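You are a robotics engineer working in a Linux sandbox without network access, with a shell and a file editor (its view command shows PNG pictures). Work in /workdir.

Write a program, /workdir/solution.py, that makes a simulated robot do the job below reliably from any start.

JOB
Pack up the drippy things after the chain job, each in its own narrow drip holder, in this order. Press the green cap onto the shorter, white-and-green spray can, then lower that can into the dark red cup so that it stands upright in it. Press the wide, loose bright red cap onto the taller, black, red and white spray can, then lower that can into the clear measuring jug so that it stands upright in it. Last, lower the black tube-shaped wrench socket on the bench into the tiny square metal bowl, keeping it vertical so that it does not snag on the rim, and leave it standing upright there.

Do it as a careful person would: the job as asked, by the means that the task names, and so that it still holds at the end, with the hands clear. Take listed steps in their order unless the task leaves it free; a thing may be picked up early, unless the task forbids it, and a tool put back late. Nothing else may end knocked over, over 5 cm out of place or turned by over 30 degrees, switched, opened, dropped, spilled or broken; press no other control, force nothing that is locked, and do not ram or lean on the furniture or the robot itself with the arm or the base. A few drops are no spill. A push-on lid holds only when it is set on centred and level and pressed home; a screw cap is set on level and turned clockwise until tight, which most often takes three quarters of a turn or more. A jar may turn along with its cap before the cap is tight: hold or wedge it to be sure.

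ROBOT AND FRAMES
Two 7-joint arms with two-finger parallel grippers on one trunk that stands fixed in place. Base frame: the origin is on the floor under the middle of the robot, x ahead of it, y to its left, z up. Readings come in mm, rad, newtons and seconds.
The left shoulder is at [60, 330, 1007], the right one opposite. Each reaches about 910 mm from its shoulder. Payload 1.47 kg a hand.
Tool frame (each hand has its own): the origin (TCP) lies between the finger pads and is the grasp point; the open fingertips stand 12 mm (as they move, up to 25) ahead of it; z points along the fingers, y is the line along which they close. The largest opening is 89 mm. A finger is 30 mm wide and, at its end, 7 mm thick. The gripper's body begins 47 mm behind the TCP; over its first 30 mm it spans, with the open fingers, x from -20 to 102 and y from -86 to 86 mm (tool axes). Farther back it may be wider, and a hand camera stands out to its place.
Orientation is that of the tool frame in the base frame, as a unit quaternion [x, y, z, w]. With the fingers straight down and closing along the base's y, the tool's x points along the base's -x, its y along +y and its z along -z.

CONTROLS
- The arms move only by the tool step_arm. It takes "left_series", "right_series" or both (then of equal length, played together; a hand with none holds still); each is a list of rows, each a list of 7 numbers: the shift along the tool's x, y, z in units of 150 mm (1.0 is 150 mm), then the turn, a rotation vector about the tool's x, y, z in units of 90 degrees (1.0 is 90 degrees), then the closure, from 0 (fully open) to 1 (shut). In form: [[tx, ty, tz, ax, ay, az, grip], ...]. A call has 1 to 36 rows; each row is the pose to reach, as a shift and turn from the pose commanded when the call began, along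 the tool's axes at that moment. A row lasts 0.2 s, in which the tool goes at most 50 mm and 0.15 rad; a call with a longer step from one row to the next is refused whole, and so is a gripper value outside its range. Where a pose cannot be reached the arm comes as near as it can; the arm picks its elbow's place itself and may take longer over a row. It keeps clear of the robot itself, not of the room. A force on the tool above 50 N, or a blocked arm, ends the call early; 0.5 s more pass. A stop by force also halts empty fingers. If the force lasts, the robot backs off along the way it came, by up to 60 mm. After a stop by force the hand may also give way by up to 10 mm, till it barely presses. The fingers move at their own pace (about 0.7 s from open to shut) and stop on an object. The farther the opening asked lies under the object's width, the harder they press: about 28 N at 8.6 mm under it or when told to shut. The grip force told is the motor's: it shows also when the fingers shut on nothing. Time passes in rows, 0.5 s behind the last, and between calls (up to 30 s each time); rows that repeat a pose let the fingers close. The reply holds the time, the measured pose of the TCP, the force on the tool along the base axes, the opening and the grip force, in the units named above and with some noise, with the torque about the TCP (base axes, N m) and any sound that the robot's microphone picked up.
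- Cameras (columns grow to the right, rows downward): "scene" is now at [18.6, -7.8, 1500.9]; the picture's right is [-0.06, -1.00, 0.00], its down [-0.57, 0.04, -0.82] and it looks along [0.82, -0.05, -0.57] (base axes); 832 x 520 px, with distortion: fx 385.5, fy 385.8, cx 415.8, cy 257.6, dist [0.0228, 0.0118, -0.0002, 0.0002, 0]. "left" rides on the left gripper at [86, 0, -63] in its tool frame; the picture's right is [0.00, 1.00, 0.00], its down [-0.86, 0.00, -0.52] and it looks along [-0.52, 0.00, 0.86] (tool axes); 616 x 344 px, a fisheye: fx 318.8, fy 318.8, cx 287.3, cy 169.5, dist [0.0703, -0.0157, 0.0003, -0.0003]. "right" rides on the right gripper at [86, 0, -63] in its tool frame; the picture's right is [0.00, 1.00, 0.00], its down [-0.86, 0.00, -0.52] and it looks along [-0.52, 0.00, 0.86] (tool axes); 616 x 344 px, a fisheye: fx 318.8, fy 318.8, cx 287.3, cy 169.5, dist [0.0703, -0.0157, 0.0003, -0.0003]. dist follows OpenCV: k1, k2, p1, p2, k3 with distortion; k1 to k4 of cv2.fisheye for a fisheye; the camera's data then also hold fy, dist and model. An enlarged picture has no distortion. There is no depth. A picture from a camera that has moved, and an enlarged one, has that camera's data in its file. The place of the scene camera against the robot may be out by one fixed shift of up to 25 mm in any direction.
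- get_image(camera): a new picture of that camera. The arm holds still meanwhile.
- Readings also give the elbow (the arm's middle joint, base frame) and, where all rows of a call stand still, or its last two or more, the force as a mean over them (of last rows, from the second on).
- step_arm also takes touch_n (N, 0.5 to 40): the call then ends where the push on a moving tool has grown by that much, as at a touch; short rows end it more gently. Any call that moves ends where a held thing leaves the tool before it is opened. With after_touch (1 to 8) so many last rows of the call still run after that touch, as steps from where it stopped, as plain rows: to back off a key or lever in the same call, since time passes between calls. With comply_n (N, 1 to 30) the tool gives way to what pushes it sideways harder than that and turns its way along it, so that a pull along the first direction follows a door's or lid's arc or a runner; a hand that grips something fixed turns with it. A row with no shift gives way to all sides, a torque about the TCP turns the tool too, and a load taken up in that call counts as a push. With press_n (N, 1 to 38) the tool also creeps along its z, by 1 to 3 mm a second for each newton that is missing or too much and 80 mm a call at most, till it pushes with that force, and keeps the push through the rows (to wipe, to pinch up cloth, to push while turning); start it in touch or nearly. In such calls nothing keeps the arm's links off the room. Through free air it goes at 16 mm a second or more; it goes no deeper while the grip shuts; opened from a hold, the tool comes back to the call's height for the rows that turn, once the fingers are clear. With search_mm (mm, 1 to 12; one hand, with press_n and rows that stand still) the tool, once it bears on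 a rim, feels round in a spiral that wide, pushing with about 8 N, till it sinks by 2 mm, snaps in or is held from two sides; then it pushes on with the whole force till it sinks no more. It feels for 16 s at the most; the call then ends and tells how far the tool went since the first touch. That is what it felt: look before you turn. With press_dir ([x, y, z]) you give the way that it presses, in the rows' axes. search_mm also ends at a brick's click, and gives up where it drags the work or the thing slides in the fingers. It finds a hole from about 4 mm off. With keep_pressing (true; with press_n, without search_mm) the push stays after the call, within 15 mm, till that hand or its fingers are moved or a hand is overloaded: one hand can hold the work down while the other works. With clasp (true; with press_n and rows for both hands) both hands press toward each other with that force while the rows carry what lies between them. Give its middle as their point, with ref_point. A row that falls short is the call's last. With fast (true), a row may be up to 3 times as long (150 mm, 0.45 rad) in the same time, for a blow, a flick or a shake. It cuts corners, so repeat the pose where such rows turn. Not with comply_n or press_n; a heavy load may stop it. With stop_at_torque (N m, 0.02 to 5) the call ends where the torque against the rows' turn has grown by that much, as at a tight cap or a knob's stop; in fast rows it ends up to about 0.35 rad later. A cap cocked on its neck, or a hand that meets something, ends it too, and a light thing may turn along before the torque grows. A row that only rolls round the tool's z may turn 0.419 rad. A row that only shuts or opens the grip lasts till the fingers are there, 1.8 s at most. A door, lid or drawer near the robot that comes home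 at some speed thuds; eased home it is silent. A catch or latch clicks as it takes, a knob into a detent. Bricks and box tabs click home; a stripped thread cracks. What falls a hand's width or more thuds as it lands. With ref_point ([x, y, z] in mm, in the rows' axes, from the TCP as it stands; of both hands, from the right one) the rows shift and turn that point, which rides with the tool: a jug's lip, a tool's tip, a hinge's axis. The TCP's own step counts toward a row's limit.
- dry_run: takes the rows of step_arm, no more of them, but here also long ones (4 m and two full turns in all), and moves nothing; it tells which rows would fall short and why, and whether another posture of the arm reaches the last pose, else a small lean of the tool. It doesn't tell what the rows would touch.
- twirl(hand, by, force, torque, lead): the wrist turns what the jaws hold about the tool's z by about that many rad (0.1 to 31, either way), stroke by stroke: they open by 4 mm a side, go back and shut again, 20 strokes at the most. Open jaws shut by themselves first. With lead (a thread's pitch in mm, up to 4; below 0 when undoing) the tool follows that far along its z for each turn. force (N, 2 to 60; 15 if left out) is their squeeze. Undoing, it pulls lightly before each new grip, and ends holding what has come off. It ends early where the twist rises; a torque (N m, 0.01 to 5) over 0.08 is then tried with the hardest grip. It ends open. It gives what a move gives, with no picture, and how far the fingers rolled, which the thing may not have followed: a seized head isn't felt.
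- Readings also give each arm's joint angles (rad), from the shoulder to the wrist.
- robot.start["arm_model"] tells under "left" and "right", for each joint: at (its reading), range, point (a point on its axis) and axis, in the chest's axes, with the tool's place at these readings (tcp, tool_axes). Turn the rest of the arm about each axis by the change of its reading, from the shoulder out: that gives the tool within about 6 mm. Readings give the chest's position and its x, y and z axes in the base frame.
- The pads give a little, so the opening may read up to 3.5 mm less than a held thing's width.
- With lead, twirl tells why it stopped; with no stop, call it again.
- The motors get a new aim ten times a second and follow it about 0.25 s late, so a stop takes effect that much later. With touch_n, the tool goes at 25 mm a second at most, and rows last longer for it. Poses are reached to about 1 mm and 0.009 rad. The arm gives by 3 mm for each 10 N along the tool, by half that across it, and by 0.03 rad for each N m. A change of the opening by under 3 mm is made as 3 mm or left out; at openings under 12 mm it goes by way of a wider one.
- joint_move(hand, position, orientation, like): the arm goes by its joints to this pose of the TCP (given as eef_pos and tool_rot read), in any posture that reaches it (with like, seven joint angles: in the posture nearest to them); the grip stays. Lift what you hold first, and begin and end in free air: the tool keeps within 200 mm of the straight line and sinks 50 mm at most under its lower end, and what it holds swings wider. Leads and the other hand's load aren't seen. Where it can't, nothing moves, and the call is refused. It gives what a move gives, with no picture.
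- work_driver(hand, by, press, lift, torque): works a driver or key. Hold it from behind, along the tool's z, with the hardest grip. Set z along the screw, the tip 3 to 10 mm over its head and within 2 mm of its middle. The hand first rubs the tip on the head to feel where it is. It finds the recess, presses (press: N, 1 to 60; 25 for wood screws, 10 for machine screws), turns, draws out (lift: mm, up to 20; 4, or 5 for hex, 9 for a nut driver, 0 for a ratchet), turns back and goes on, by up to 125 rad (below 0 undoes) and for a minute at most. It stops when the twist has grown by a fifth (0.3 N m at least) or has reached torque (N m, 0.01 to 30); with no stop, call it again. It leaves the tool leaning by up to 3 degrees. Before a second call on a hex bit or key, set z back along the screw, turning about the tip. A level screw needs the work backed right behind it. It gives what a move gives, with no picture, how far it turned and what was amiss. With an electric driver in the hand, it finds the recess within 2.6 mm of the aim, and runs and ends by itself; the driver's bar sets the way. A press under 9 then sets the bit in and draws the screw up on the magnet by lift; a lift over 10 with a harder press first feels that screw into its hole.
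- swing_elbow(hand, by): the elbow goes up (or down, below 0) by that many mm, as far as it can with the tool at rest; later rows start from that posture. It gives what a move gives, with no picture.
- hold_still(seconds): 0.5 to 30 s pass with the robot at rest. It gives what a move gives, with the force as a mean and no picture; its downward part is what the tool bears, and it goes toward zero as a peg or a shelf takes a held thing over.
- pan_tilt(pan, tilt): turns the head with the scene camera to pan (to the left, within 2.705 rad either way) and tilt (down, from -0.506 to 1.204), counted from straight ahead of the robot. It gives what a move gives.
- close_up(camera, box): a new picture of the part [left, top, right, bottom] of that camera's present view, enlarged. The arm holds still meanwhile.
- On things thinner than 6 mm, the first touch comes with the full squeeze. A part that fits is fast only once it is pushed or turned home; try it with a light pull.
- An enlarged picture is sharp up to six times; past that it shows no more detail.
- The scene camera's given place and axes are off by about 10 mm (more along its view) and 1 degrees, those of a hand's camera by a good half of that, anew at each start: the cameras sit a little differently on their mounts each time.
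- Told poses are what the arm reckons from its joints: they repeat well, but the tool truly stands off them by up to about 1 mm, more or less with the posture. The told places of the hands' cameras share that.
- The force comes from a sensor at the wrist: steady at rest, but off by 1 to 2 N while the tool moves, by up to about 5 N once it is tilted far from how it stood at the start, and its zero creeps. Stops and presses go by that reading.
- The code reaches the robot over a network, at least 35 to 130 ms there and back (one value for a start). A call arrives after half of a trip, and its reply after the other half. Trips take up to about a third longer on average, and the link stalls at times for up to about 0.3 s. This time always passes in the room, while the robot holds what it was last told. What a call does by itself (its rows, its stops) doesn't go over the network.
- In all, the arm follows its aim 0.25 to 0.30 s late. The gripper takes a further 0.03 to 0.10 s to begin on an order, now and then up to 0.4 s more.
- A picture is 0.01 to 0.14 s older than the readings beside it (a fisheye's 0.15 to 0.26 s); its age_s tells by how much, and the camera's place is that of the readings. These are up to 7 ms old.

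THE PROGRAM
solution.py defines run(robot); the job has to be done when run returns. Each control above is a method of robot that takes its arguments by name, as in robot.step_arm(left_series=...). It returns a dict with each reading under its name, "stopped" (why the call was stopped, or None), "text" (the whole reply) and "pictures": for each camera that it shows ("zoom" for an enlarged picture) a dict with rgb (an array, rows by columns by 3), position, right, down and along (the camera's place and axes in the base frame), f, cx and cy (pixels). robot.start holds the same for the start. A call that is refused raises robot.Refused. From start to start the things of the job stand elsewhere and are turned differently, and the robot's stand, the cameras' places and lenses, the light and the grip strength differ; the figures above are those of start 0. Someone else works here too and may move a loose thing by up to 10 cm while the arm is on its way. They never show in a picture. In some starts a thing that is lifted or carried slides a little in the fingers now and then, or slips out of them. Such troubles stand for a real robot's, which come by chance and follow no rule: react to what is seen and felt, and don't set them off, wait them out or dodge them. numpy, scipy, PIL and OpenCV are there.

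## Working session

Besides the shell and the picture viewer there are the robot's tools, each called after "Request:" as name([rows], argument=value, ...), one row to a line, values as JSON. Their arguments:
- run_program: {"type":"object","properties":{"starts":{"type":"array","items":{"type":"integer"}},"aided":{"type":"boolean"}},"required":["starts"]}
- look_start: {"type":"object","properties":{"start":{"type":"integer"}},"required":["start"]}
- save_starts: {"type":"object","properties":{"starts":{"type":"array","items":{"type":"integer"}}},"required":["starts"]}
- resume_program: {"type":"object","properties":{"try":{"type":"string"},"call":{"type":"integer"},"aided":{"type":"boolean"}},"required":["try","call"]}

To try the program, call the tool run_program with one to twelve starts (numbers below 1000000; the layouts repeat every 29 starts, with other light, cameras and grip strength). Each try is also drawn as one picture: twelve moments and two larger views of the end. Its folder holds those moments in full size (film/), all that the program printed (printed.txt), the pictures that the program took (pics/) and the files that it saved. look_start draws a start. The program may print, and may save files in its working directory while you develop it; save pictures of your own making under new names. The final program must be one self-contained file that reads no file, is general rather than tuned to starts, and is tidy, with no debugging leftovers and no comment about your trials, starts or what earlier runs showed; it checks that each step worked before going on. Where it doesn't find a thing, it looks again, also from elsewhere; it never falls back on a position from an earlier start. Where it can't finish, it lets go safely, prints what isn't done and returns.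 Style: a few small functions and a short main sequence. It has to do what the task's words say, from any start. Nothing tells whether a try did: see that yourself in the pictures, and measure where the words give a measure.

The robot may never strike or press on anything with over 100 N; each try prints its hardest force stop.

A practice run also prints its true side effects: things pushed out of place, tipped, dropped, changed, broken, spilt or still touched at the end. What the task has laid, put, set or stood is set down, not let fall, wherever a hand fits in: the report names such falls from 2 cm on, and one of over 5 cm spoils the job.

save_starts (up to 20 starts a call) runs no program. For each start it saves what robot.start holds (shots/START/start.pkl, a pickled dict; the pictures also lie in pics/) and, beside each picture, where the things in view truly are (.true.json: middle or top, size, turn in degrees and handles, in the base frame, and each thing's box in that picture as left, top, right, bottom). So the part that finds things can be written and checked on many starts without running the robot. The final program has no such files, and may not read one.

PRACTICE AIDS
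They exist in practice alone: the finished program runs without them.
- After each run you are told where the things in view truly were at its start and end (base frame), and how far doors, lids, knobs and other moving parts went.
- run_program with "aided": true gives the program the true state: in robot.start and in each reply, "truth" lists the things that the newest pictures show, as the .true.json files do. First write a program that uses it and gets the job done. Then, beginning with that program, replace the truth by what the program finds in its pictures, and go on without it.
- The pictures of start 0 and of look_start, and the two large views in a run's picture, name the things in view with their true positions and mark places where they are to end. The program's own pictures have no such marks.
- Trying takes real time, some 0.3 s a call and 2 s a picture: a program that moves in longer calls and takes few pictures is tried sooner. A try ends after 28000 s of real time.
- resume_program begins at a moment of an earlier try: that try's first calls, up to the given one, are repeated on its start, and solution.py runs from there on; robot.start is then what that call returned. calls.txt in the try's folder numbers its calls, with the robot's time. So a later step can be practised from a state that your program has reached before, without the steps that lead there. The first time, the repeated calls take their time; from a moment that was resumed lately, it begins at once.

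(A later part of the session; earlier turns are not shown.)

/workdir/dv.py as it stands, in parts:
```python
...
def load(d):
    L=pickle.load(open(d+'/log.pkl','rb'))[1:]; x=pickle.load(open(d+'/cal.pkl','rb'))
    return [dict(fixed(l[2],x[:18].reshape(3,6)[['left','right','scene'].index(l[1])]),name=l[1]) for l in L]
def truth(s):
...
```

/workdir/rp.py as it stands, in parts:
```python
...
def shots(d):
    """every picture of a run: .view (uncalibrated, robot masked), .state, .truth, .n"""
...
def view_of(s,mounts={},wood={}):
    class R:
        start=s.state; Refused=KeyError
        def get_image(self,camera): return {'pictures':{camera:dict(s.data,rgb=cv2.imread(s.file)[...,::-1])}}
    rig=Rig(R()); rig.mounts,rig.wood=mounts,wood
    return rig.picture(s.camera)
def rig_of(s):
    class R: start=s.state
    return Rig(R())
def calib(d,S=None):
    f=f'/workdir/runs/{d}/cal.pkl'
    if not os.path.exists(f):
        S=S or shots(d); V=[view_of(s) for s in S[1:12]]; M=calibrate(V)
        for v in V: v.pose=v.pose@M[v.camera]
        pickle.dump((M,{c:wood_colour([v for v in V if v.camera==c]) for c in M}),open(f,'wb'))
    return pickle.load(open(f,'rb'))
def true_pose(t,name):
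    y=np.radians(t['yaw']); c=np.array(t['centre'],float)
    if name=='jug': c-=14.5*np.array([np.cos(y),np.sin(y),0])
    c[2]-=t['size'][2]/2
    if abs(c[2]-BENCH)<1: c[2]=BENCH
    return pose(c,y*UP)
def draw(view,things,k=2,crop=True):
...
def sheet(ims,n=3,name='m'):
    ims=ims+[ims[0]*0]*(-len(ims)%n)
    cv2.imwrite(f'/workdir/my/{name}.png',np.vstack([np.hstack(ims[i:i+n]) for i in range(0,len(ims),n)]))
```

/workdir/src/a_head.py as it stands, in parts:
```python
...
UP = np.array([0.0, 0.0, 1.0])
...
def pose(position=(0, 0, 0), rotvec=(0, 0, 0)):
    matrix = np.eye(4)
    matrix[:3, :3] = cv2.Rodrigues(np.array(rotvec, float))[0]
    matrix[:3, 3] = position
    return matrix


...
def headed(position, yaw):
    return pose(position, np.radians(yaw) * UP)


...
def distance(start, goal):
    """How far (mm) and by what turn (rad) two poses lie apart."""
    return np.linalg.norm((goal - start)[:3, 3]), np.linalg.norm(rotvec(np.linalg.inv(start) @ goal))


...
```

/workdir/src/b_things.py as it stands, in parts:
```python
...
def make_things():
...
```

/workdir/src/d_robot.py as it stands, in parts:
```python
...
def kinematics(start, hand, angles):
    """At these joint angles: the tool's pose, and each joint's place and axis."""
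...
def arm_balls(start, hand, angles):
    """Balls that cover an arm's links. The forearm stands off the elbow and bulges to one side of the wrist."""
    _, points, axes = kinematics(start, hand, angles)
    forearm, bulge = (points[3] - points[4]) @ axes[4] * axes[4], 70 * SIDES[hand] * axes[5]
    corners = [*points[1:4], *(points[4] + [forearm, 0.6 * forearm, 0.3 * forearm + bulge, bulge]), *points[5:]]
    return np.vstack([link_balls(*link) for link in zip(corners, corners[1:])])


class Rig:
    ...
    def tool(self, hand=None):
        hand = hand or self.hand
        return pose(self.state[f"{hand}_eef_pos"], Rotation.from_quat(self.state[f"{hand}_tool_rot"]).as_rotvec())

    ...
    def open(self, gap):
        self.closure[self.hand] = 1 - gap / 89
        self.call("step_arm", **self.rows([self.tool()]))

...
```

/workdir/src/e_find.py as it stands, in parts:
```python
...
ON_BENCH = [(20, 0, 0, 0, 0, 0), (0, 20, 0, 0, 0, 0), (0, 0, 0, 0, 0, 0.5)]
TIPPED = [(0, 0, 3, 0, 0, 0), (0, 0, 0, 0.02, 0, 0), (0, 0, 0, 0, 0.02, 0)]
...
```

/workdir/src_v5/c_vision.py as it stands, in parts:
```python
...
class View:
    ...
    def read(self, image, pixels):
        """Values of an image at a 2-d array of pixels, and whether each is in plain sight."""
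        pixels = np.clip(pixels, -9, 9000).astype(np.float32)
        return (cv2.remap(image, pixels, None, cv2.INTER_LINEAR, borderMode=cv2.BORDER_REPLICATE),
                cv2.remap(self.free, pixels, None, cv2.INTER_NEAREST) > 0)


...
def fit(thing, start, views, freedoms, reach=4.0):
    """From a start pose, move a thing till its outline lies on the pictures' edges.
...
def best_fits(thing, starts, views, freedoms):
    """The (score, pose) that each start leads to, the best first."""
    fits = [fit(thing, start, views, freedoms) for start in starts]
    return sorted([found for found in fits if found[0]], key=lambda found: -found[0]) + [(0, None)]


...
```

```bash
cd /workdir; awk '/plan socket/{f=1} f' runs/034_start103/log.txt | grep -v "find \(cup\|tall\|jug\|short\)" | cut -c1-190 | head -75
```

```text
[193] plan socket [656.8, 151.8, 871.9] left lean 45.0 yaw -80.0
[198] find socket  ([657.4, 147.5, 820.0], 0.0) [0.32] err [0.4, 0.5, 0.0] truetilt 0
[202] find socket  ([657.3, 147.5, 820.0], 0.0) [0.26] err [0.3, 0.5, 0.0] truetilt 0
[209] hold socket [0.25, 0.26, 0.2, 0.16] grip [-0.2, 4.6, 52.4] tilt 0.1 err [-0.3, 0.4, -0.7] truetilt 0
[209] weight socket 0.6
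[210] seat socket [526.2, -163.9, 823.0] up 1.0 lean 44.7 yaw -50.0
[214] hold socket [-0.03, 0.15, 0.15, 0.09] grip [1.4, 2.5, 59.5] tilt 3.6 err [-4.5, 2.8, -6.7] truetilt 0
[214] find bowl  ([526.9, -164.0, 820.0], 0.0) [0.1, 0.1, 0.1, -0.02] err [0.9, -0.0, 0.0] truetilt 0
[219] hold socket [0.03, 0.07, 0.05, 0.02] grip [1.4, 2.5, 59.5] tilt 0.2 err [-4.7, 3.1, -7.3] truetilt 4
[219] find bowl MISSING ([526.9, -164.0, 820.0], 0.0) [-0.03, 0.04, -0.01, -0.02] err [0.9, -0.0, 0.0] truetilt 0
[219] TROUBLE the bowl is not where it was
[222] find bowl  ([526.3, -164.1, 820.0], 0.0) [0.13, -0.04, -0.05, -0.06] err [0.3, -0.1, 0.0] truetilt 0
[223] seat socket [526.3, -164.1, 823.0] up 1.0 lean 48.8 yaw -50.0
[227] hold socket [0.04, 0.06, 0.06, 0.05] grip [1.4, 2.5, 59.5] tilt 0.2 err [-4.2, 2.9, -7.6] truetilt 4
[227] find bowl  ([525.9, -164.2, 820.0], 0.0) [0.15] err [-0.1, -0.2, 0.0] truetilt 0
[231] hold socket [0.01, 0.02, 0.02, 0.01] grip [1.4, 2.5, 59.5] tilt 0.2 err [-4.7, 2.7, -7.8] truetilt 4
[231] find bowl MISSING ([525.9, -164.2, 820.0], 0.0) [-0.03, -0.01, -0.02, -0.04] err [-0.1, -0.2, 0.0] truetilt 0
[231] TROUBLE the bowl is not where it was
[234] find bowl  ([525.7, -164.1, 820.0], 0.0) [0.12, -0.04, -0.05, -0.05] err [-0.3, -0.1, 0.0] truetilt 0
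[235] seat socket [525.7, -164.1, 823.0] up 1.0 lean 48.8 yaw -50.0
[239] hold socket [0.05, 0.06, 0.05, 0.05] grip [1.4, 2.5, 59.5] tilt 0.2 err [-4.3, 2.4, -8.0] truetilt 4
[239] find bowl  ([525.5, -164.1, 820.0], 0.0) [0.15] err [-0.5, -0.1, 0.0] truetilt 0
[243] hold socket [0.01, 0.08, 0.07, 0.01] grip [1.4, 2.5, 59.5] tilt 0.3 err [-3.9, 2.6, -7.5] truetilt 4
[243] find bowl MISSING ([525.5, -164.1, 820.0], 0.0) [-0.0, -0.03, -0.06, -0.08] err [-0.5, -0.1, 0.0] truetilt 0
[243] TROUBLE the bowl is not where it was
[246] find bowl  ([525.5, -164.1, 820.0], 0.0) [0.13, 0.05, 0.01, -0.01] err [-0.5, -0.1, 0.0] truetilt 0
[247] seat socket [525.5, -164.1, 823.0] up 1.0 lean 48.8 yaw -50.0
[251] hold socket [0.06, 0.08, 0.07, 0.07] grip [1.4, 2.5, 59.5] tilt 0.1 err [-4.4, 2.4, -7.7] truetilt 4
[251] find bowl  ([525.4, -164.1, 820.0], 0.0) [0.15] err [-0.6, -0.1, 0.0] truetilt 0
[255] hold socket [0.02, 0.07, 0.06, 0.04] grip [1.4, 2.5, 59.5] tilt 0.1 err [-4.7, 2.1, -7.6] truetilt 4
[255] find bowl  ([525.4, -164.1, 820.0], 0.0) [0.02, 0.02, -0.01, -0.01] err [-0.6, -0.1, 0.0] truetilt 0
[259] step_arm t 334.7 left [525.3, -161.4, 895.0] F [-0.3, 0.5, 0.6] gap 28.0   the force on the tool changed by as much as was asked; the   []
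[260] TROUBLE the socket has not come down on its seat
[263] find bowl  ([525.4, -164.1, 820.0], 0.0) [None] err [-0.6, -0.1, 0.0] truetilt 0
[264] seat socket [525.4, -164.1, 823.0] up 1.0 lean 48.8 yaw -0.0
[265] step_arm t 340.3 left [410.8, -163.0, 924.2] F [0.1, 0.4, -1.0] gap 28.0    ['left hand out of reach, approached as far as the arm can: row 13 (row 13: the arm would meet the other arm
[266] step_arm t 341.1 left [411.0, -162.9, 924.3] F [0.0, 0.4, -0.9] gap 28.0    ['left hand out of reach, approached as far as the arm can: row 1 (row 1: the arm would meet the other arm; 
[267] step_arm t 341.9 left [411.0, -162.9, 924.3] F [0.0, 0.5, -0.8] gap 28.0    ['left hand out of reach, approached as far as the arm can: row 1 (row 1: the arm would meet the other arm; 
[268] step_arm t 342.8 left [411.0, -162.9, 924.3] F [0.0, 0.2, -1.1] gap 28.0    ['left hand out of reach, approached as far as the arm can: row 1 (row 1: the arm would meet the other arm; 
[268] TROUBLE the hand does not get there
[271] find bowl  ([526.6, -162.8, 820.0], 0.0) [0.16] err [0.6, 1.2, 0.0] truetilt 0
[272] seat socket [526.6, -162.8, 823.0] up 1.0 lean 48.8 yaw -70.0
[276] hold socket [0.04, 0.07, 0.06, 0.06] grip [1.4, 2.5, 59.5] tilt 0.1 err [-3.3, 4.1, -7.5] truetilt 5
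[276] find bowl  ([525.9, -163.4, 820.0], 0.0) [0.16] err [-0.1, 0.6, 0.0] truetilt 0
[280] hold socket [-0.0, 0.07, 0.05, 0.04] grip [1.4, 2.5, 59.5] tilt 0.2 err [-2.9, 3.6, -7.4] truetilt 5
[280] find bowl  ([525.7, -163.8, 820.0], 0.0) [0.09, 0.09, 0.08] err [-0.3, 0.2, 0.0] truetilt 0
[282] step_arm t 357.3 left [526.8, -161.2, 895.2] F [0.5, -0.2, -0.1] gap 28.0   the force on the tool changed by as much as was asked; the   []
[283] TROUBLE the socket has not come down on its seat
[286] find bowl  ([526.1, -164.0, 820.0], 0.0) [0.13] err [0.1, 0.0, 0.0] truetilt 0
[287] seat socket [526.1, -164.0, 823.0] up 1.0 lean 48.8 yaw 40.0
[291] hold socket [0.04, 0.05, 0.05, 0.05] grip [1.4, 2.5, 59.5] tilt 0.3 err [-2.3, -3.7, -8.2] truetilt 5
[291] find bowl  ([526.6, -163.8, 820.0], 0.0) [0.17] err [0.6, 0.2, 0.0] truetilt 0
[295] hold socket [-0.04, 0.01, -0.01, -0.01] grip [1.4, 2.5, 59.5] tilt 0.3 err [-1.9, -4.0, -7.5] truetilt 5
[295] find bowl  ([526.6, -163.8, 820.0], 0.0) [None] err [0.6, 0.2, 0.0] truetilt 0
[299] step_arm t 377.0 left [523.9, -165.1, 894.7] F [0.2, 0.2, 0.0] gap 27.6   the force on the tool changed by as much as was asked; the   []
[300] TROUBLE the socket has not come down on its seat
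[303] find bowl  ([526.6, -163.8, 820.0], 0.0) [None] err [0.6, 0.2, 0.0] truetilt 0
[304] seat socket [526.6, -163.8, 823.0] up 1.0 lean 48.8 yaw -90.0
[308] hold socket [0.0, 0.04, 0.04, 0.03] grip [1.4, 2.5, 59.5] tilt 0.3 err [-1.9, 4.3, -7.6] truetilt 5
[308] find bowl  ([526.9, -163.6, 820.0], 0.0) [0.14] err [0.9, 0.4, 0.0] truetilt 0
[312] hold socket [-0.04, 0.07, 0.06, 0.04] grip [1.4, 2.5, 59.5] tilt 0.0 err [-1.3, 3.9, -7.2] truetilt 5
[312] find bowl  ([526.2, -164.0, 820.0], 0.0) [0.09, 0.09, 0.04, -0.01] err [0.2, -0.0, 0.0] truetilt 0
[314] step_arm t 398.5 left [527.7, -161.2, 895.4] F [0.2, 0.0, 0.8] gap 27.6   the force on the tool changed by as much as was asked; the   []
[315] TROUBLE the socket has not come down on its seat
[318] find bowl  ([526.4, -164.1, 820.0], 0.0) [0.12, 0.12, 0.11] err [0.4, -0.1, 0.0] truetilt 0
[319] seat socket [526.4, -164.1, 823.0] up 1.0 lean 48.8 yaw 30.0
[323] hold socket [0.05, 0.08, 0.07, 0.06] grip [1.4, 2.5, 59.5] tilt 0.3 err [-3.1, -3.5, -7.6] truetilt 5
[323] find bowl  ([526.1, -164.3, 820.0], 0.0) [0.14] err [0.1, -0.3, 0.0] truetilt 0
[327] hold socket [-0.03, 0.01, -0.01, -0.01] grip [1.4, 2.5, 59.5] tilt 0.3 err [-3.1, -3.7, -7.5] truetilt 5
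[327] find bowl  ([526.1, -164.3, 820.0], 0.0) [None] err [0.1, -0.3, 0.0] truetilt 0
[331] step_arm t 419.3 left [523.8, -164.2, 894.9] F [0.2, 0.4, 0.2] gap 27.6   the force on the tool changed by as much as was asked; the   []
[332] TROUBLE the socket has not come down on its seat
[335] find bowl  ([526.1, -164.3, 820.0], 0.0) [None] err [0.1, -0.3, 0.0] truetilt 0
[336] seat socket [526.1, -164.3, 823.0] up 1.0 lean 48.8 yaw -30.0
[340] hold socket [0.04, 0.08, 0.06, 0.05] grip [1.4, 2.5, 59.5] tilt 0.3 err [-4.8, 0.8, -7.4] truetilt 5
```

```bash
cd /workdir; awk '/plan short can/{f=1} /plan red cap/{f=0} f' runs/034_start22/log.txt | grep -v "find \(socket\|tall\|jug\|bowl\|red\)" | cut -c1-190 | head -60
```

```text
[78] plan short can [607.6, 382.5, 917.4] left lean 83.0 yaw 30.0
[83] find short can  ([608.6, 382.8, 820.0], 0.0) [0.25] err [-0.4, 0.8, 0.0] truetilt 0
[87] find short can  ([608.6, 382.8, 820.0], 0.0) [None] err [-0.4, 0.8, 0.0] truetilt 0
[93] hold short can [0.18, 0.18, 0.18, 0.17] grip [-0.9, -0.8, 97.1] tilt 0.2 err [-0.5, -0.3, 0.1] truetilt 0
[93] weight short can 3.2
[94] seat short can [881.9, 86.0, 824.0] up 1.0 lean 83.2 yaw -40.0
[98] hold short can [0.26, 0.26, 0.25, 0.04] grip [-0.7, -0.7, 97.4] tilt 0.3 err [0.0, 0.2, 0.0] truetilt 0
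[98] find cup  ([882.0, 85.8, 820.0], 0.0) [0.2] err [-0.0, 0.8, -0.5] truetilt 0
[102] hold short can [0.25, 0.25, 0.25, 0.08] grip [-0.7, -0.7, 97.5] tilt 0.3 err [-0.6, 0.2, -0.3] truetilt 0
[102] find cup  ([881.9, 85.8, 820.0], 0.0) [0.21] err [-0.1, 0.8, -0.5] truetilt 0
[105] step_arm t 143.8 left [883.5, 90.1, 942.7] F [1.6, -1.4, -2.9] gap 65.6   the arm was blocked (forearm on something outside); the com  []
[106] TROUBLE the short can has not come down on its seat
[109] find cup  ([882.5, 86.5, 820.0], 0.0) [0.27] err [-0.5, 0.5, -0.5] truetilt 0
[110] seat short can [882.5, 86.5, 824.0] up 1.0 lean 83.1 yaw -50.0
[114] hold short can [0.22, 0.22, 0.22, 0.02] grip [-0.6, -0.7, 97.6] tilt 0.3 err [-0.6, 0.1, -0.2] truetilt 0
[114] find cup  ([882.4, 86.6, 820.0], 0.0) [0.19] err [-0.6, 0.6, -0.5] truetilt 0
[118] hold short can [0.26, 0.26, 0.26, 0.07] grip [-0.6, -0.7, 97.5] tilt 0.1 err [-0.8, 0.2, -0.1] truetilt 0
[118] find cup  ([882.7, 86.8, 820.0], 0.0) [0.21] err [-0.3, 0.8, -0.5] truetilt 0
[122] step_arm t 160.7 left [884.4, 92.4, 969.2] F [1.0, -2.6, -3.4] gap 65.6   the arm was blocked (forearm on something outside); the com  []
[123] TROUBLE the short can has not come down on its seat
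[126] find cup  ([882.9, 87.0, 820.0], 0.0) [0.25] err [-0.1, 1.0, -0.5] truetilt 0
[127] seat short can [882.9, 87.0, 824.0] up 1.0 lean 83.1 yaw -40.0
[131] hold short can [0.25, 0.25, 0.25, 0.07] grip [-0.7, -0.7, 97.6] tilt 0.2 err [0.0, 0.9, -0.1] truetilt 0
[131] find cup  ([883.0, 86.9, 820.0], 0.0) [0.21] err [-0.0, 0.9, -0.5] truetilt 0
[135] hold short can [0.25, 0.25, 0.24, 0.08] grip [-0.6, -0.7, 97.6] tilt 0.2 err [-0.2, 0.8, 0.3] truetilt 0
[135] find cup  ([883.0, 86.9, 820.0], 0.0) [0.22] err [-0.0, 0.9, -0.5] truetilt 0
[137] step_arm t 174.6 left [886.1, 96.4, 957.9] F [1.1, -1.2, -3.2] gap 65.6   the arm was blocked (forearm on something outside); the com  []
[138] TROUBLE the short can has not come down on its seat
[141] find cup  ([886.4, 91.5, 820.0], 0.0) [0.25] err [0.4, 0.5, -0.5] truetilt 0
[142] seat short can [886.4, 91.5, 824.0] up 1.0 lean 83.1 yaw -30.0
[146] hold short can [0.26, 0.27, 0.26, 0.07] grip [-0.8, -0.7, 97.7] tilt 0.0 err [-0.2, 0.7, -0.2] truetilt 0
[146] find cup  ([886.5, 91.3, 820.0], 0.0) [0.19] err [0.5, 0.3, -0.5] truetilt 0
[150] hold short can [0.23, 0.23, 0.22, 0.06] grip [-0.7, -0.7, 97.6] tilt 0.5 err [-0.6, 0.5, -0.6] truetilt 1
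[150] find cup  ([886.3, 91.1, 820.0], 0.0) [0.21] err [0.3, 0.1, -0.5] truetilt 0
[153] step_arm t 189.9 left [886.0, 91.4, 921.5] F [1.4, -1.2, -0.3] gap 65.6   the force on the tool changed by as much as was asked; the   []
[158] find short can  ([886.7, 91.7, 824.0], 0.0) [0.28] err [-0.3, -0.3, 0.0] truetilt 0
[163] find short can  ([886.5, 92.1, 824.0], 0.0) [0.29] err [-0.5, 0.1, 0.0] truetilt 0
[163] find cup  ([886.2, 91.3, 820.0], 0.0) [0.26] err [0.2, 0.3, -0.5] truetilt 0
```

```bash
cd /workdir; cat > /tmp/t.py <<'EOF'
import pickle,sys,numpy as np,types,glob
src=''.join(open(f).read() for f in sorted(glob.glob('/workdir/src/*.py')))
m=types.ModuleType('s'); sys.modules['s']=m; exec(src,m.__dict__); globals().update({k:v for k,v in m.__dict__.items() if not k.startswith('__')})
np.set_printoptions(precision=0,suppress=True,linewidth=160)
st,rec=pickle.load(open('runs/034_start22/rec.pkl','rb'))
for i in (89,105,122,137,153):
    o=rec[i-1][2]; a=o['left_joint angles']
    t,p,ax=kinematics(st,'left',a); b=arm_balls(st,'left',a)
    print(i,a,'elbow',o['left_elbow'],'wrist',p[4],p[5],p[6],'lowest',b[np.argmin(b[:,2])], o['stopped'])
EOF
python3 /tmp/t.py; cat pc.py; python3 pc.py 034_start22 101 102 109 117 118
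```

```text
89 [-0.291, 0.792, 0.572, 2.3, 0.653, -1.585, -0.398] elbow [297.9, 372.0, 1181.0] wrist [403. 230. 878.] [403. 230. 878.] [479. 307. 936.] lowest [368. 284. 851.  60.] None
105 [-0.323, 1.754, 1.571, 0.991, -1.161, 0.021, -0.586] elbow [350.2, 372.0, 954.0] wrist [663. 219. 908.] [663. 219. 908.] [769. 185. 960.] lowest [697. 268. 870.  60.] stopped in row 4 (left hand): the arm was blocked (forearm on something outside); the commanded pose is now the measured one
122 [-0.321, 1.813, 1.855, 0.96, -0.969, 0.342, -0.991] elbow [349.1, 373.0, 951.1] wrist [675. 243. 953.] [675. 243. 953.] [788. 206. 985.] lowest [616. 330. 887.  60.] stopped in row 4 (left hand): the arm was blocked (forearm on something outside); the commanded pose is now the measured one
137 [-0.335, 1.726, 1.562, 1.002, -1.124, 0.021, -0.604] elbow [351.1, 376.0, 960.9] wrist [665. 223. 920.] [665. 223. 920.] [771. 190. 973.] lowest [699. 272. 883.  60.] stopped in row 5 (left hand): the arm was blocked (forearm on something outside); the commanded pose is now the measured one
153 [-0.101, 1.442, 0.691, 0.88, -0.86, -0.41, 0.024] elbow [358.0, 326.0, 1004.0] wrist [667. 220. 876.] [667. 220. 876.] [757. 166. 940.] lowest [667. 220. 876.  60.] stopped in row 7 (left hand): the force on the tool changed by as much as was asked; the commanded pose now lies on the row's line, as far along as the tool got
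# montage of the pictures taken at these calls: pc.py RUN n n n
from rp import *
S=shots(sys.argv[1]); ims=[]
for n in map(int,sys.argv[2:]):
    s=min(S,key=lambda s:abs(s.n-n)); im=cv2.imread(s.file); k=min(616/im.shape[1],400/im.shape[0]); im=cv2.resize(im,None,fx=k,fy=k)
    c=np.zeros((400,616,3),np.uint8); c[:im.shape[0],:im.shape[1]]=im; cv2.putText(c,str(s.n),(5,20),0,.7,(0,255,255),2); ims.append(c)
sheet(ims,2)
```

View /workdir/runs/034_start22/film.png

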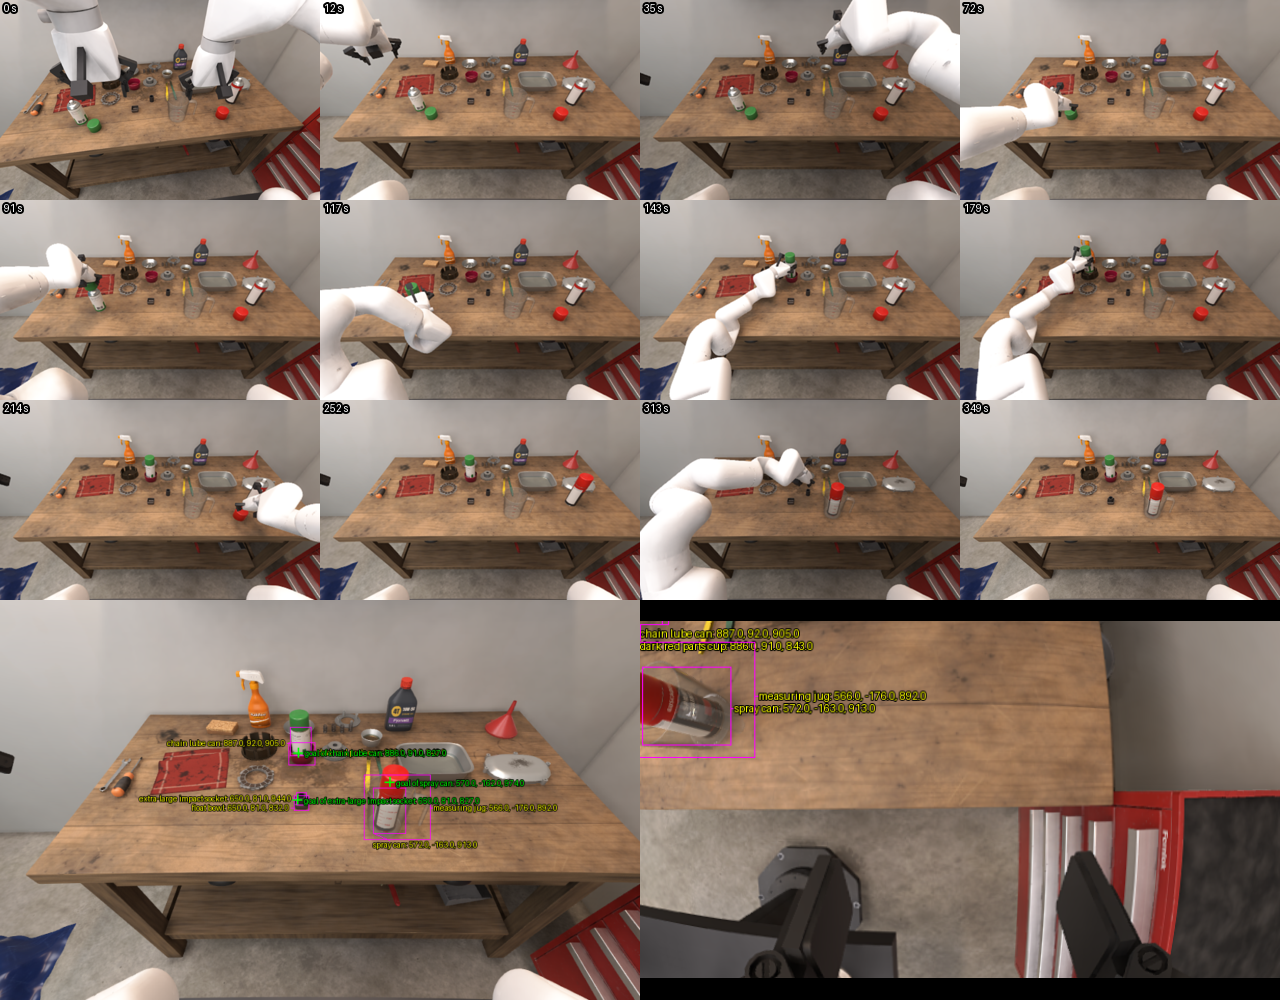

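```bash
cd /workdir; grep -c "blocked" runs/*/log.txt | grep -v ":0"; cat > t43.py <<'EOF'
import pickle,sys,numpy as np,types,glob
src=''.join(open(f).read() for f in sorted(glob.glob('/workdir/src/*.py')))
m=types.ModuleType('s'); sys.modules['s']=m; exec(src,m.__dict__); globals().update({k:v for k,v in m.__dict__.items() if not k.startswith('__')})
np.set_printoptions(precision=0,suppress=True,linewidth=160)
for pre in sys.argv[1:]:
  out=[]
  for d in sorted(glob.glob(f'runs/{pre}*/rec.pkl')):
    st,rec=pickle.load(open(d,'rb')); best=(999,)
    for i,(n,k,o) in enumerate(rec,1):
        if n!='step_arm': continue
        h='left' if 'left_series' in k else 'right'
        b=arm_balls(st,h,o[h+'_joint angles'])[:-10]; b=b[b[:,0]>420]
        if len(b):
            t=Rotation.from_quat(o[h+'_tool_rot']).as_matrix()
            best=min(best,(round(b[:,2].min()-880),i,round(np.degrees(np.arccos(-t[2,2])))))
    out.append(f"{d.split('start')[1].split('/')[0]}:{best}")
  print(pre,' '.join(out))
EOF
python3 t43.py 028 030 031 033 034; python3 pc.py 034_start103 208 209 213 214 218 219; cp my/m.png my/m1.png; python3 pc.py 034_start212 228 229 239 240 249 250
```

```text
runs/020_start22/log.txt:1
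runs/022_start1/log.txt:21
runs/022_start22/log.txt:21
runs/023_start4/log.txt:1
runs/026_start1/log.txt:1
runs/034_start22/log.txt:3
028 103:(142, 282, 45) 108:(132, 128, 30) 112:(149, 49, 30) 113:(158, 142, 30) 114:(173, 234, 30) 115:(171, 205, 30) 116:(-2, 186, 90) 117:(156, 128, 45) 118:(176, 236, 30) 119:(144, 49, 30) 120:(171, 274, 30) 121:(176, 205, 30)
030 0:(170, 225, 30) 13:(132, 48, 45) 2:(113, 240, 45) 3:(99, 293, 45) 5:(94, 188, 88) 7:(138, 131, 30)
031 0:(-38, 338, 90) 1:(383, 19, 31) 14:(-7, 337, 87) 22:(55, 358, 90) 4:(80, 160, 90) 6:(8, 170, 89)
033 103:(64, 105, 83) 116:(8, 109, 87) 205:(106, 87, 83) 212:(49, 106, 83) 215:(0, 104, 83) 216:(77, 105, 83) 218:(-8, 122, 83) 220:(52, 105, 83) 5:(28, 105, 83)
034 0:(18, 106, 83) 103:(95, 95, 83) 116:(21, 159, 83) 14:(-29, 120, 83) 205:(97, 105, 83) 212:(-2, 106, 83) 215:(1, 106, 83) 216:(67, 159, 83) 218:(-27, 122, 82) 22:(-10, 105, 83) 220:(53, 106, 83) 5:(28, 104, 83)
```

View /workdir/my/m1.png

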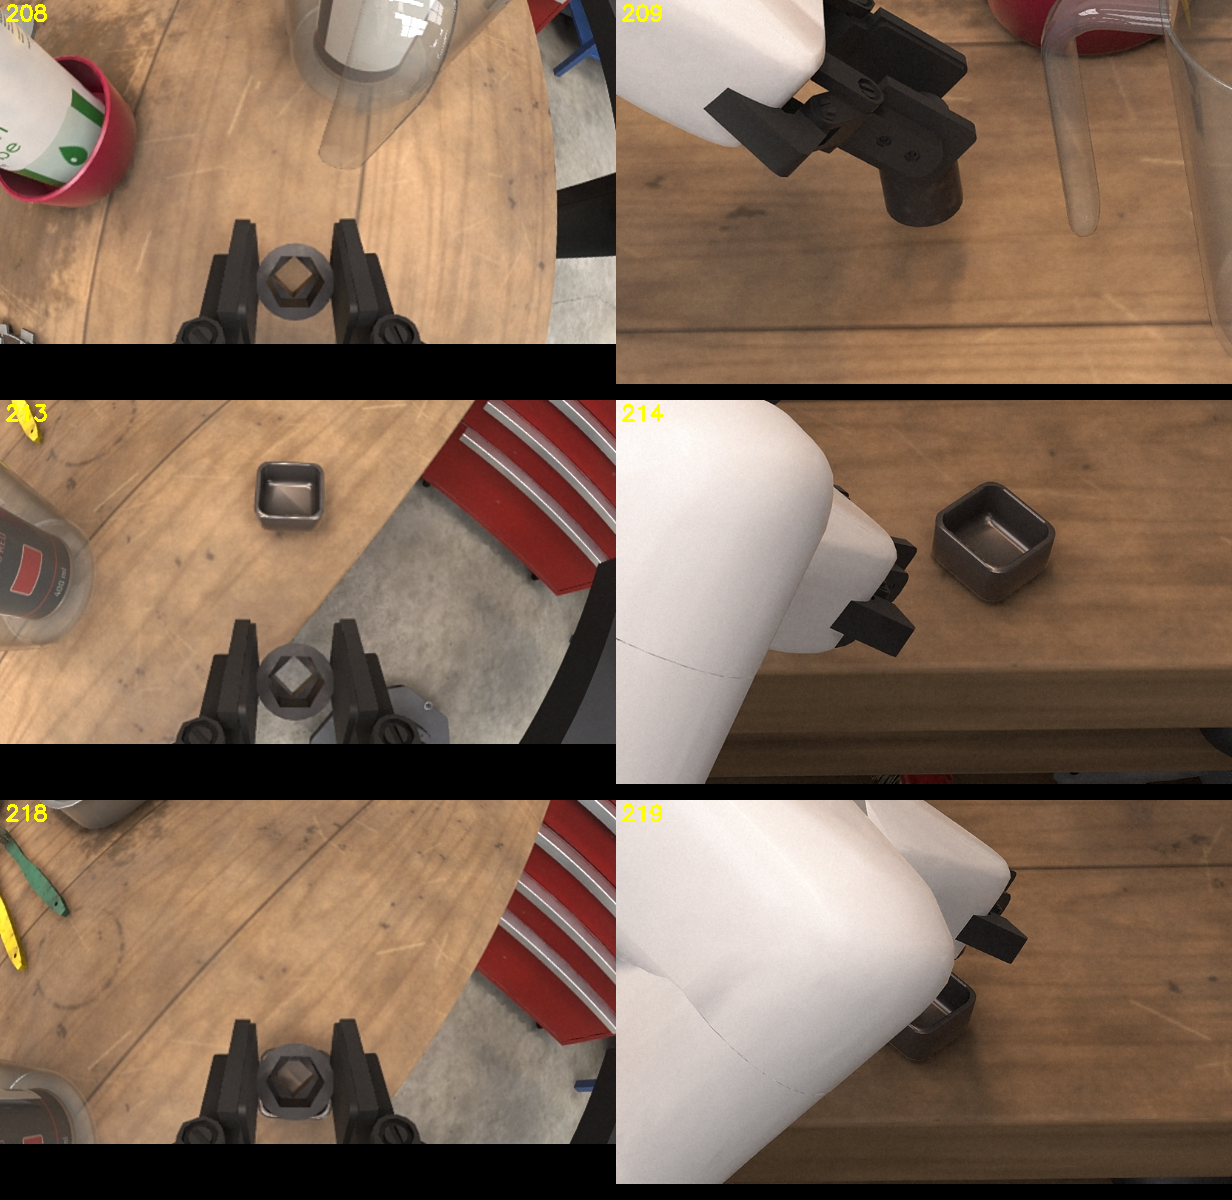

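View /workdir/my/m.png

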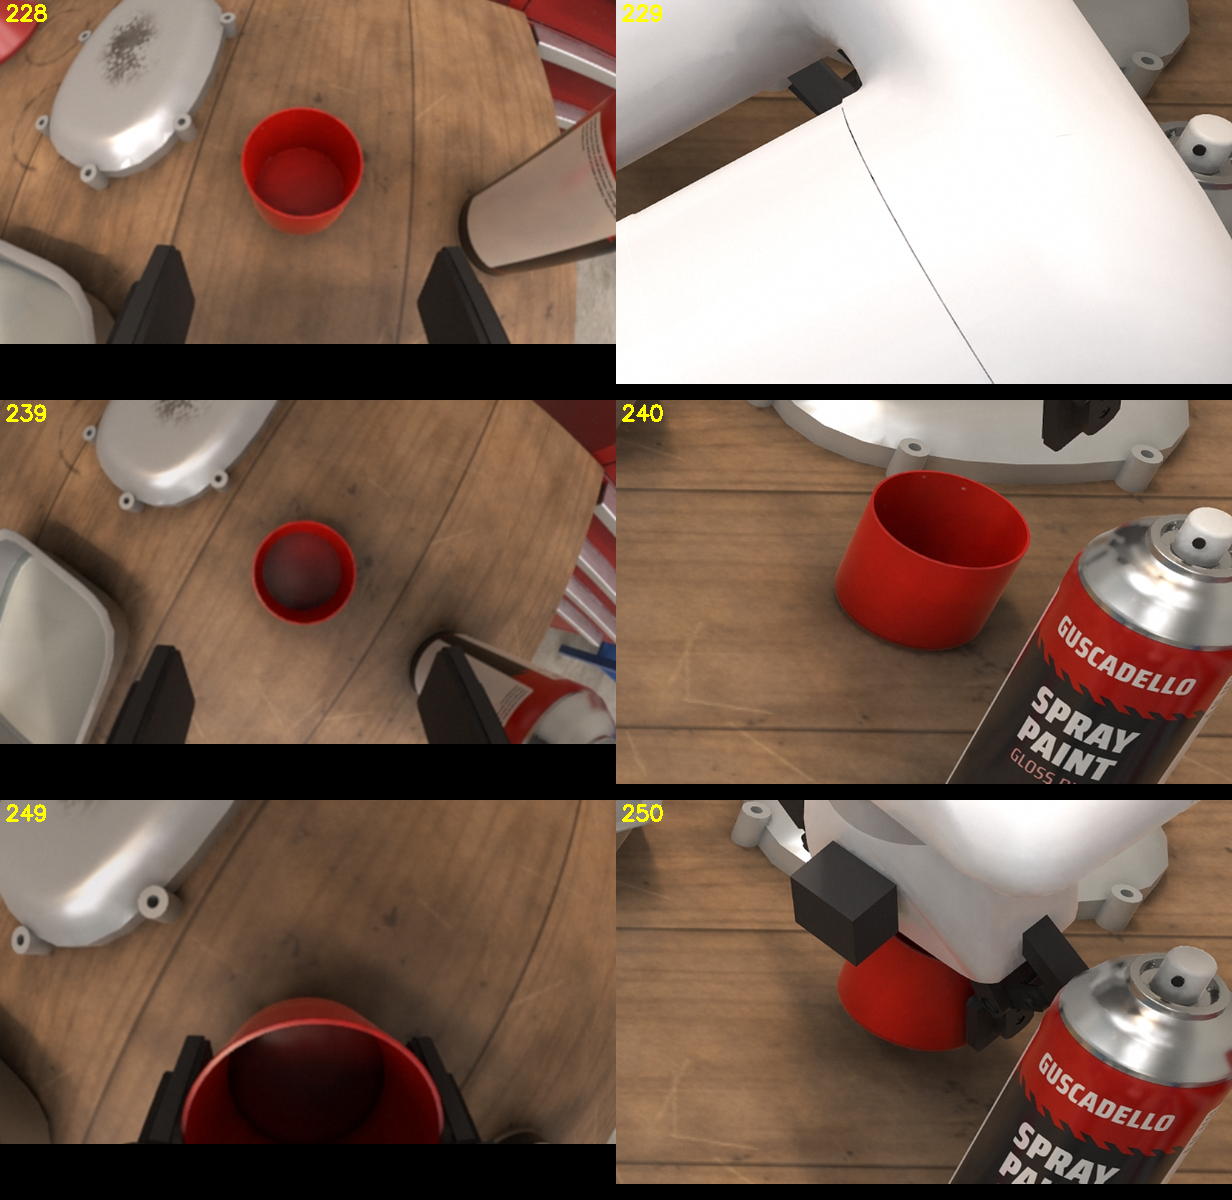

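```bash
cd /workdir; cat rp.py; ls -t t*.py | head -3; cat t42.py | head -40
```

```text
"""offline replay helpers"""
import pickle,glob,os,sys,time
exec(''.join(open(f).read() for f in sorted(glob.glob('/workdir/src/*.py'))))
np.set_printoptions(precision=2,suppress=True,linewidth=200)
TN = {'short can': 'chain lube can', 'tall can': 'spray can', 'cup': 'dark red parts cup', 'jug': 'measuring jug', 'socket': 'extra-large impact socket', 'bowl': 'float bowl', 'green cap': 'lid46', 'red cap': 'lid51'}
class Shot: pass
def shots(d):
    """every picture of a run: .view (uncalibrated, robot masked), .state, .truth, .n"""
    d='/workdir/runs/'+d
    st,rec=pickle.load(open(d+'/rec.pkl','rb'))
    files=[f for f in sorted(glob.glob(d+'/pics/*.png'),key=lambda f:int(os.path.basename(f).split('_')[0])) if not os.path.basename(f).startswith('000')]
    class R:
        start=st; Refused=KeyError
    r=R(); rig=Rig(r); truth={}; out=[]
    for i,(n,k,o) in enumerate(rec,1):
        for t in o.get('truth',[]):
            truth[t['name']+(str(int(t['size'][2])) if t['name']=='lid' else '')]=t
        if n in('get_image','close_up'):
            s=Shot(); s.n=i; s.camera=k['camera']; s.zoom=n=='close_up'; s.file=files.pop(0); s.data=next(iter(o['pictures'].values()))
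            s.state=dict(rig.state); s.truth={a:truth[b] for a,b in TN.items() if b in truth}; out.append(s)
        else: rig.state.update(o)
    return out
def view_of(s,mounts={},wood={}):
    class R:
        start=s.state; Refused=KeyError
        def get_image(self,camera): return {'pictures':{camera:dict(s.data,rgb=cv2.imread(s.file)[...,::-1])}}
    rig=Rig(R()); rig.mounts,rig.wood=mounts,wood
    return rig.picture(s.camera)
def rig_of(s):
    class R: start=s.state
    return Rig(R())
def calib(d,S=None):
    f=f'/workdir/runs/{d}/cal.pkl'
    if not os.path.exists(f):
        S=S or shots(d); V=[view_of(s) for s in S[1:12]]; M=calibrate(V)
        for v in V: v.pose=v.pose@M[v.camera]
        pickle.dump((M,{c:wood_colour([v for v in V if v.camera==c]) for c in M}),open(f,'wb'))
    return pickle.load(open(f,'rb'))
def true_pose(t,name):
    y=np.radians(t['yaw']); c=np.array(t['centre'],float)
    if name=='jug': c-=14.5*np.array([np.cos(y),np.sin(y),0])
    c[2]-=t['size'][2]/2
    if abs(c[2]-BENCH)<1: c[2]=BENCH
    return pose(c,y*UP)
def draw(view,things,k=2,crop=True):
    im=cv2.resize(np.ascontiguousarray(view.data['rgb'][...,::-1]),None,fx=k,fy=k,interpolation=cv2.INTER_CUBIC)
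    P=[]
    for th in things:
        p,_=outline(th,view.eye); px=(view.project(p)+.5)*k-.5; P.append(px)
        for q,f in zip(px,view.read(view.image,view.project(p)[None])[1][0]): cv2.circle(im,(int(round(q[0])),int(round(q[1]))),1,(0,255,255) if f else (255,0,0),-1)
    if crop:
        P=np.vstack(P); c=(P.min(0)+P.max(0))/2; h=max(P.max(0)-P.min(0))/2+15*k
        im=cv2.warpAffine(im,np.array([[200/h,0,200-c[0]*200/h],[0,200/h,200-c[1]*200/h]]),(400,400),flags=cv2.INTER_AREA)
    return im
def sheet(ims,n=3,name='m'):
    ims=ims+[ims[0]*0]*(-len(ims)%n)
    cv2.imwrite(f'/workdir/my/{name}.png',np.vstack([np.hstack(ims[i:i+n]) for i in range(0,len(ims),n)]))
t43.py
t42.py
t41.py
import sys; sys.argv=['x','src']
from t40 import *
st,rec=pickle.load(open('runs/031_start14/rec.pkl','rb'))
n,k,o=rec[238]; prev=rec[237][2]
t0=pose(prev['right_eef_pos'],Rotation.from_quat(prev['right_tool_rot']).as_rotvec())
jug=make_things()['jug']
for r in k['right_series']:
    t=t0@pose(np.array(r[:3])*150,np.array(r[3:6])*np.pi/2); b=hand_balls(t,81.6); out=[]
    for p,y in (((554.5,-255.7),93),((642.7,-206.7),109)):
        jug.pose=headed((*p,820),y); out.append(round(np.maximum(*gaps_to(b,posts(jug))).min()))
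    print(np.round(t[:3,3]),out)
print(o['text'][:600])
```

```bash
cd /workdir; cat > t44.py <<'EOF'
from rp import *
d='034_start103'; S=shots(d); M,W=calib(d,S); by={s.n:s for s in S}
ims=[]
for a,b in ((208,209),(213,214),(218,219)):
    V=[view_of(by[n],M,W) for n in (a,b)]; rig=rig_of(by[a]); tool=rig.tool('left')
    th=make_things()['socket']
    if a==208:
        th.pose=true_pose(by[a].truth['socket'],'socket')
        sc,p=best_fits(th,[th.pose@headed((0,0,0),t) for t in (0,20,40)],V,ON_BENCH+TIPPED)[0]; ih=np.linalg.inv(tool)@p
    th.pose=tool@ih
    x,y,z,tcp=tool[:3].T; axis=th.pose[:3,2]
    turns = [(*np.cross(turn, th.middle - tcp), *turn) for turn in (0.02 * y, 0.005 * np.cross(y, axis))]
    fr = [(*x, 0, 0, 0), (*0.5 * y, 0, 0, 0), (*z, 0, 0, 0), (0, 0, 0, *0.1 * axis), *turns]
    for VV,l in ((V,'both'),(V[:1],'hand'),(V[1:],'scene')):
        r=[fit(th,th.pose,VV,fr,reach) for reach in (4,2,1.2)]
        print(a,l,[(None if s is None else round(s,2),round(distance(th.pose,p)[0],1)) for s,p in r])
    ims+=[draw(v,[th]) for v in V]
d='034_start212'; S=shots(d); M,W=calib(d,S); by={s.n:s for s in S}
for ns in ((228,229),(232,233,234),(239,240),(243,244)):
    V=[view_of(by[n],M,W) for n in ns]; th=make_things()['red cap']
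    c=np.array(by[ns[0]].truth['red cap']['centre'],float); c[2]=820
    for l,p in (('up',pose(c)),('inv',pose(c+51*UP,(np.pi,0,0)))):
        print(ns,l,[round(fit(th,p,V,f,r)[0] or 0,2) for f in (ON_BENCH,ON_BENCH+TIPPED) for r in (4,1.5)])
    th.pose=fit(th,p,V,ON_BENCH)[1]
    if ns[0]==228: ims.append(draw(V[0],[th]))
    if ns[0]==239: ims+=[draw(v,[th]) for v in V]
sheet(ims,3)
EOF
python3 t44.py
```

```text
208 both [(0.28, np.float64(0.1)), (0.28, np.float64(0.1)), (0.28, np.float64(0.1))]
208 hand [(0.24, np.float64(0.2)), (0.24, np.float64(0.2)), (0.24, np.float64(0.2))]
208 scene [(None, np.float64(0.0)), (None, np.float64(0.0)), (None, np.float64(0.0))]
213 both [(-0.04, np.float64(0.6)), (-0.04, np.float64(0.7)), (-0.04, np.float64(0.8))]
213 hand [(-0.04, np.float64(0.6)), (-0.04, np.float64(0.7)), (-0.04, np.float64(0.8))]
213 scene [(None, np.float64(0.0)), (None, np.float64(0.0)), (None, np.float64(0.0))]
218 both [(0.15, np.float64(0.5)), (0.16, np.float64(0.5)), (0.16, np.float64(0.5))]
218 hand [(0.15, np.float64(0.5)), (0.16, np.float64(0.5)), (0.16, np.float64(0.5))]
218 scene [(None, np.float64(0.0)), (None, np.float64(0.0)), (None, np.float64(0.0))]
(228, 229) up [0.13, 0.13, 0.16, 0.16]
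(228, 229) inv [0.09, 0.09, 0.09, 0.09]
(232, 233, 234) up [0.3, 0.3, 0.3, 0.31]
(232, 233, 234) inv [0.25, 0.25, 0.26, 0.26]
(239, 240) up [0.21, 0.21, 0.28, 0.28]
(239, 240) inv [0.19, 0.19, 0.19, 0.19]
(243, 244) up [0.11, 0.11, 0.26, 0.26]
(243, 244) inv [0.19, 0.19, 0.19, 0.19]
```

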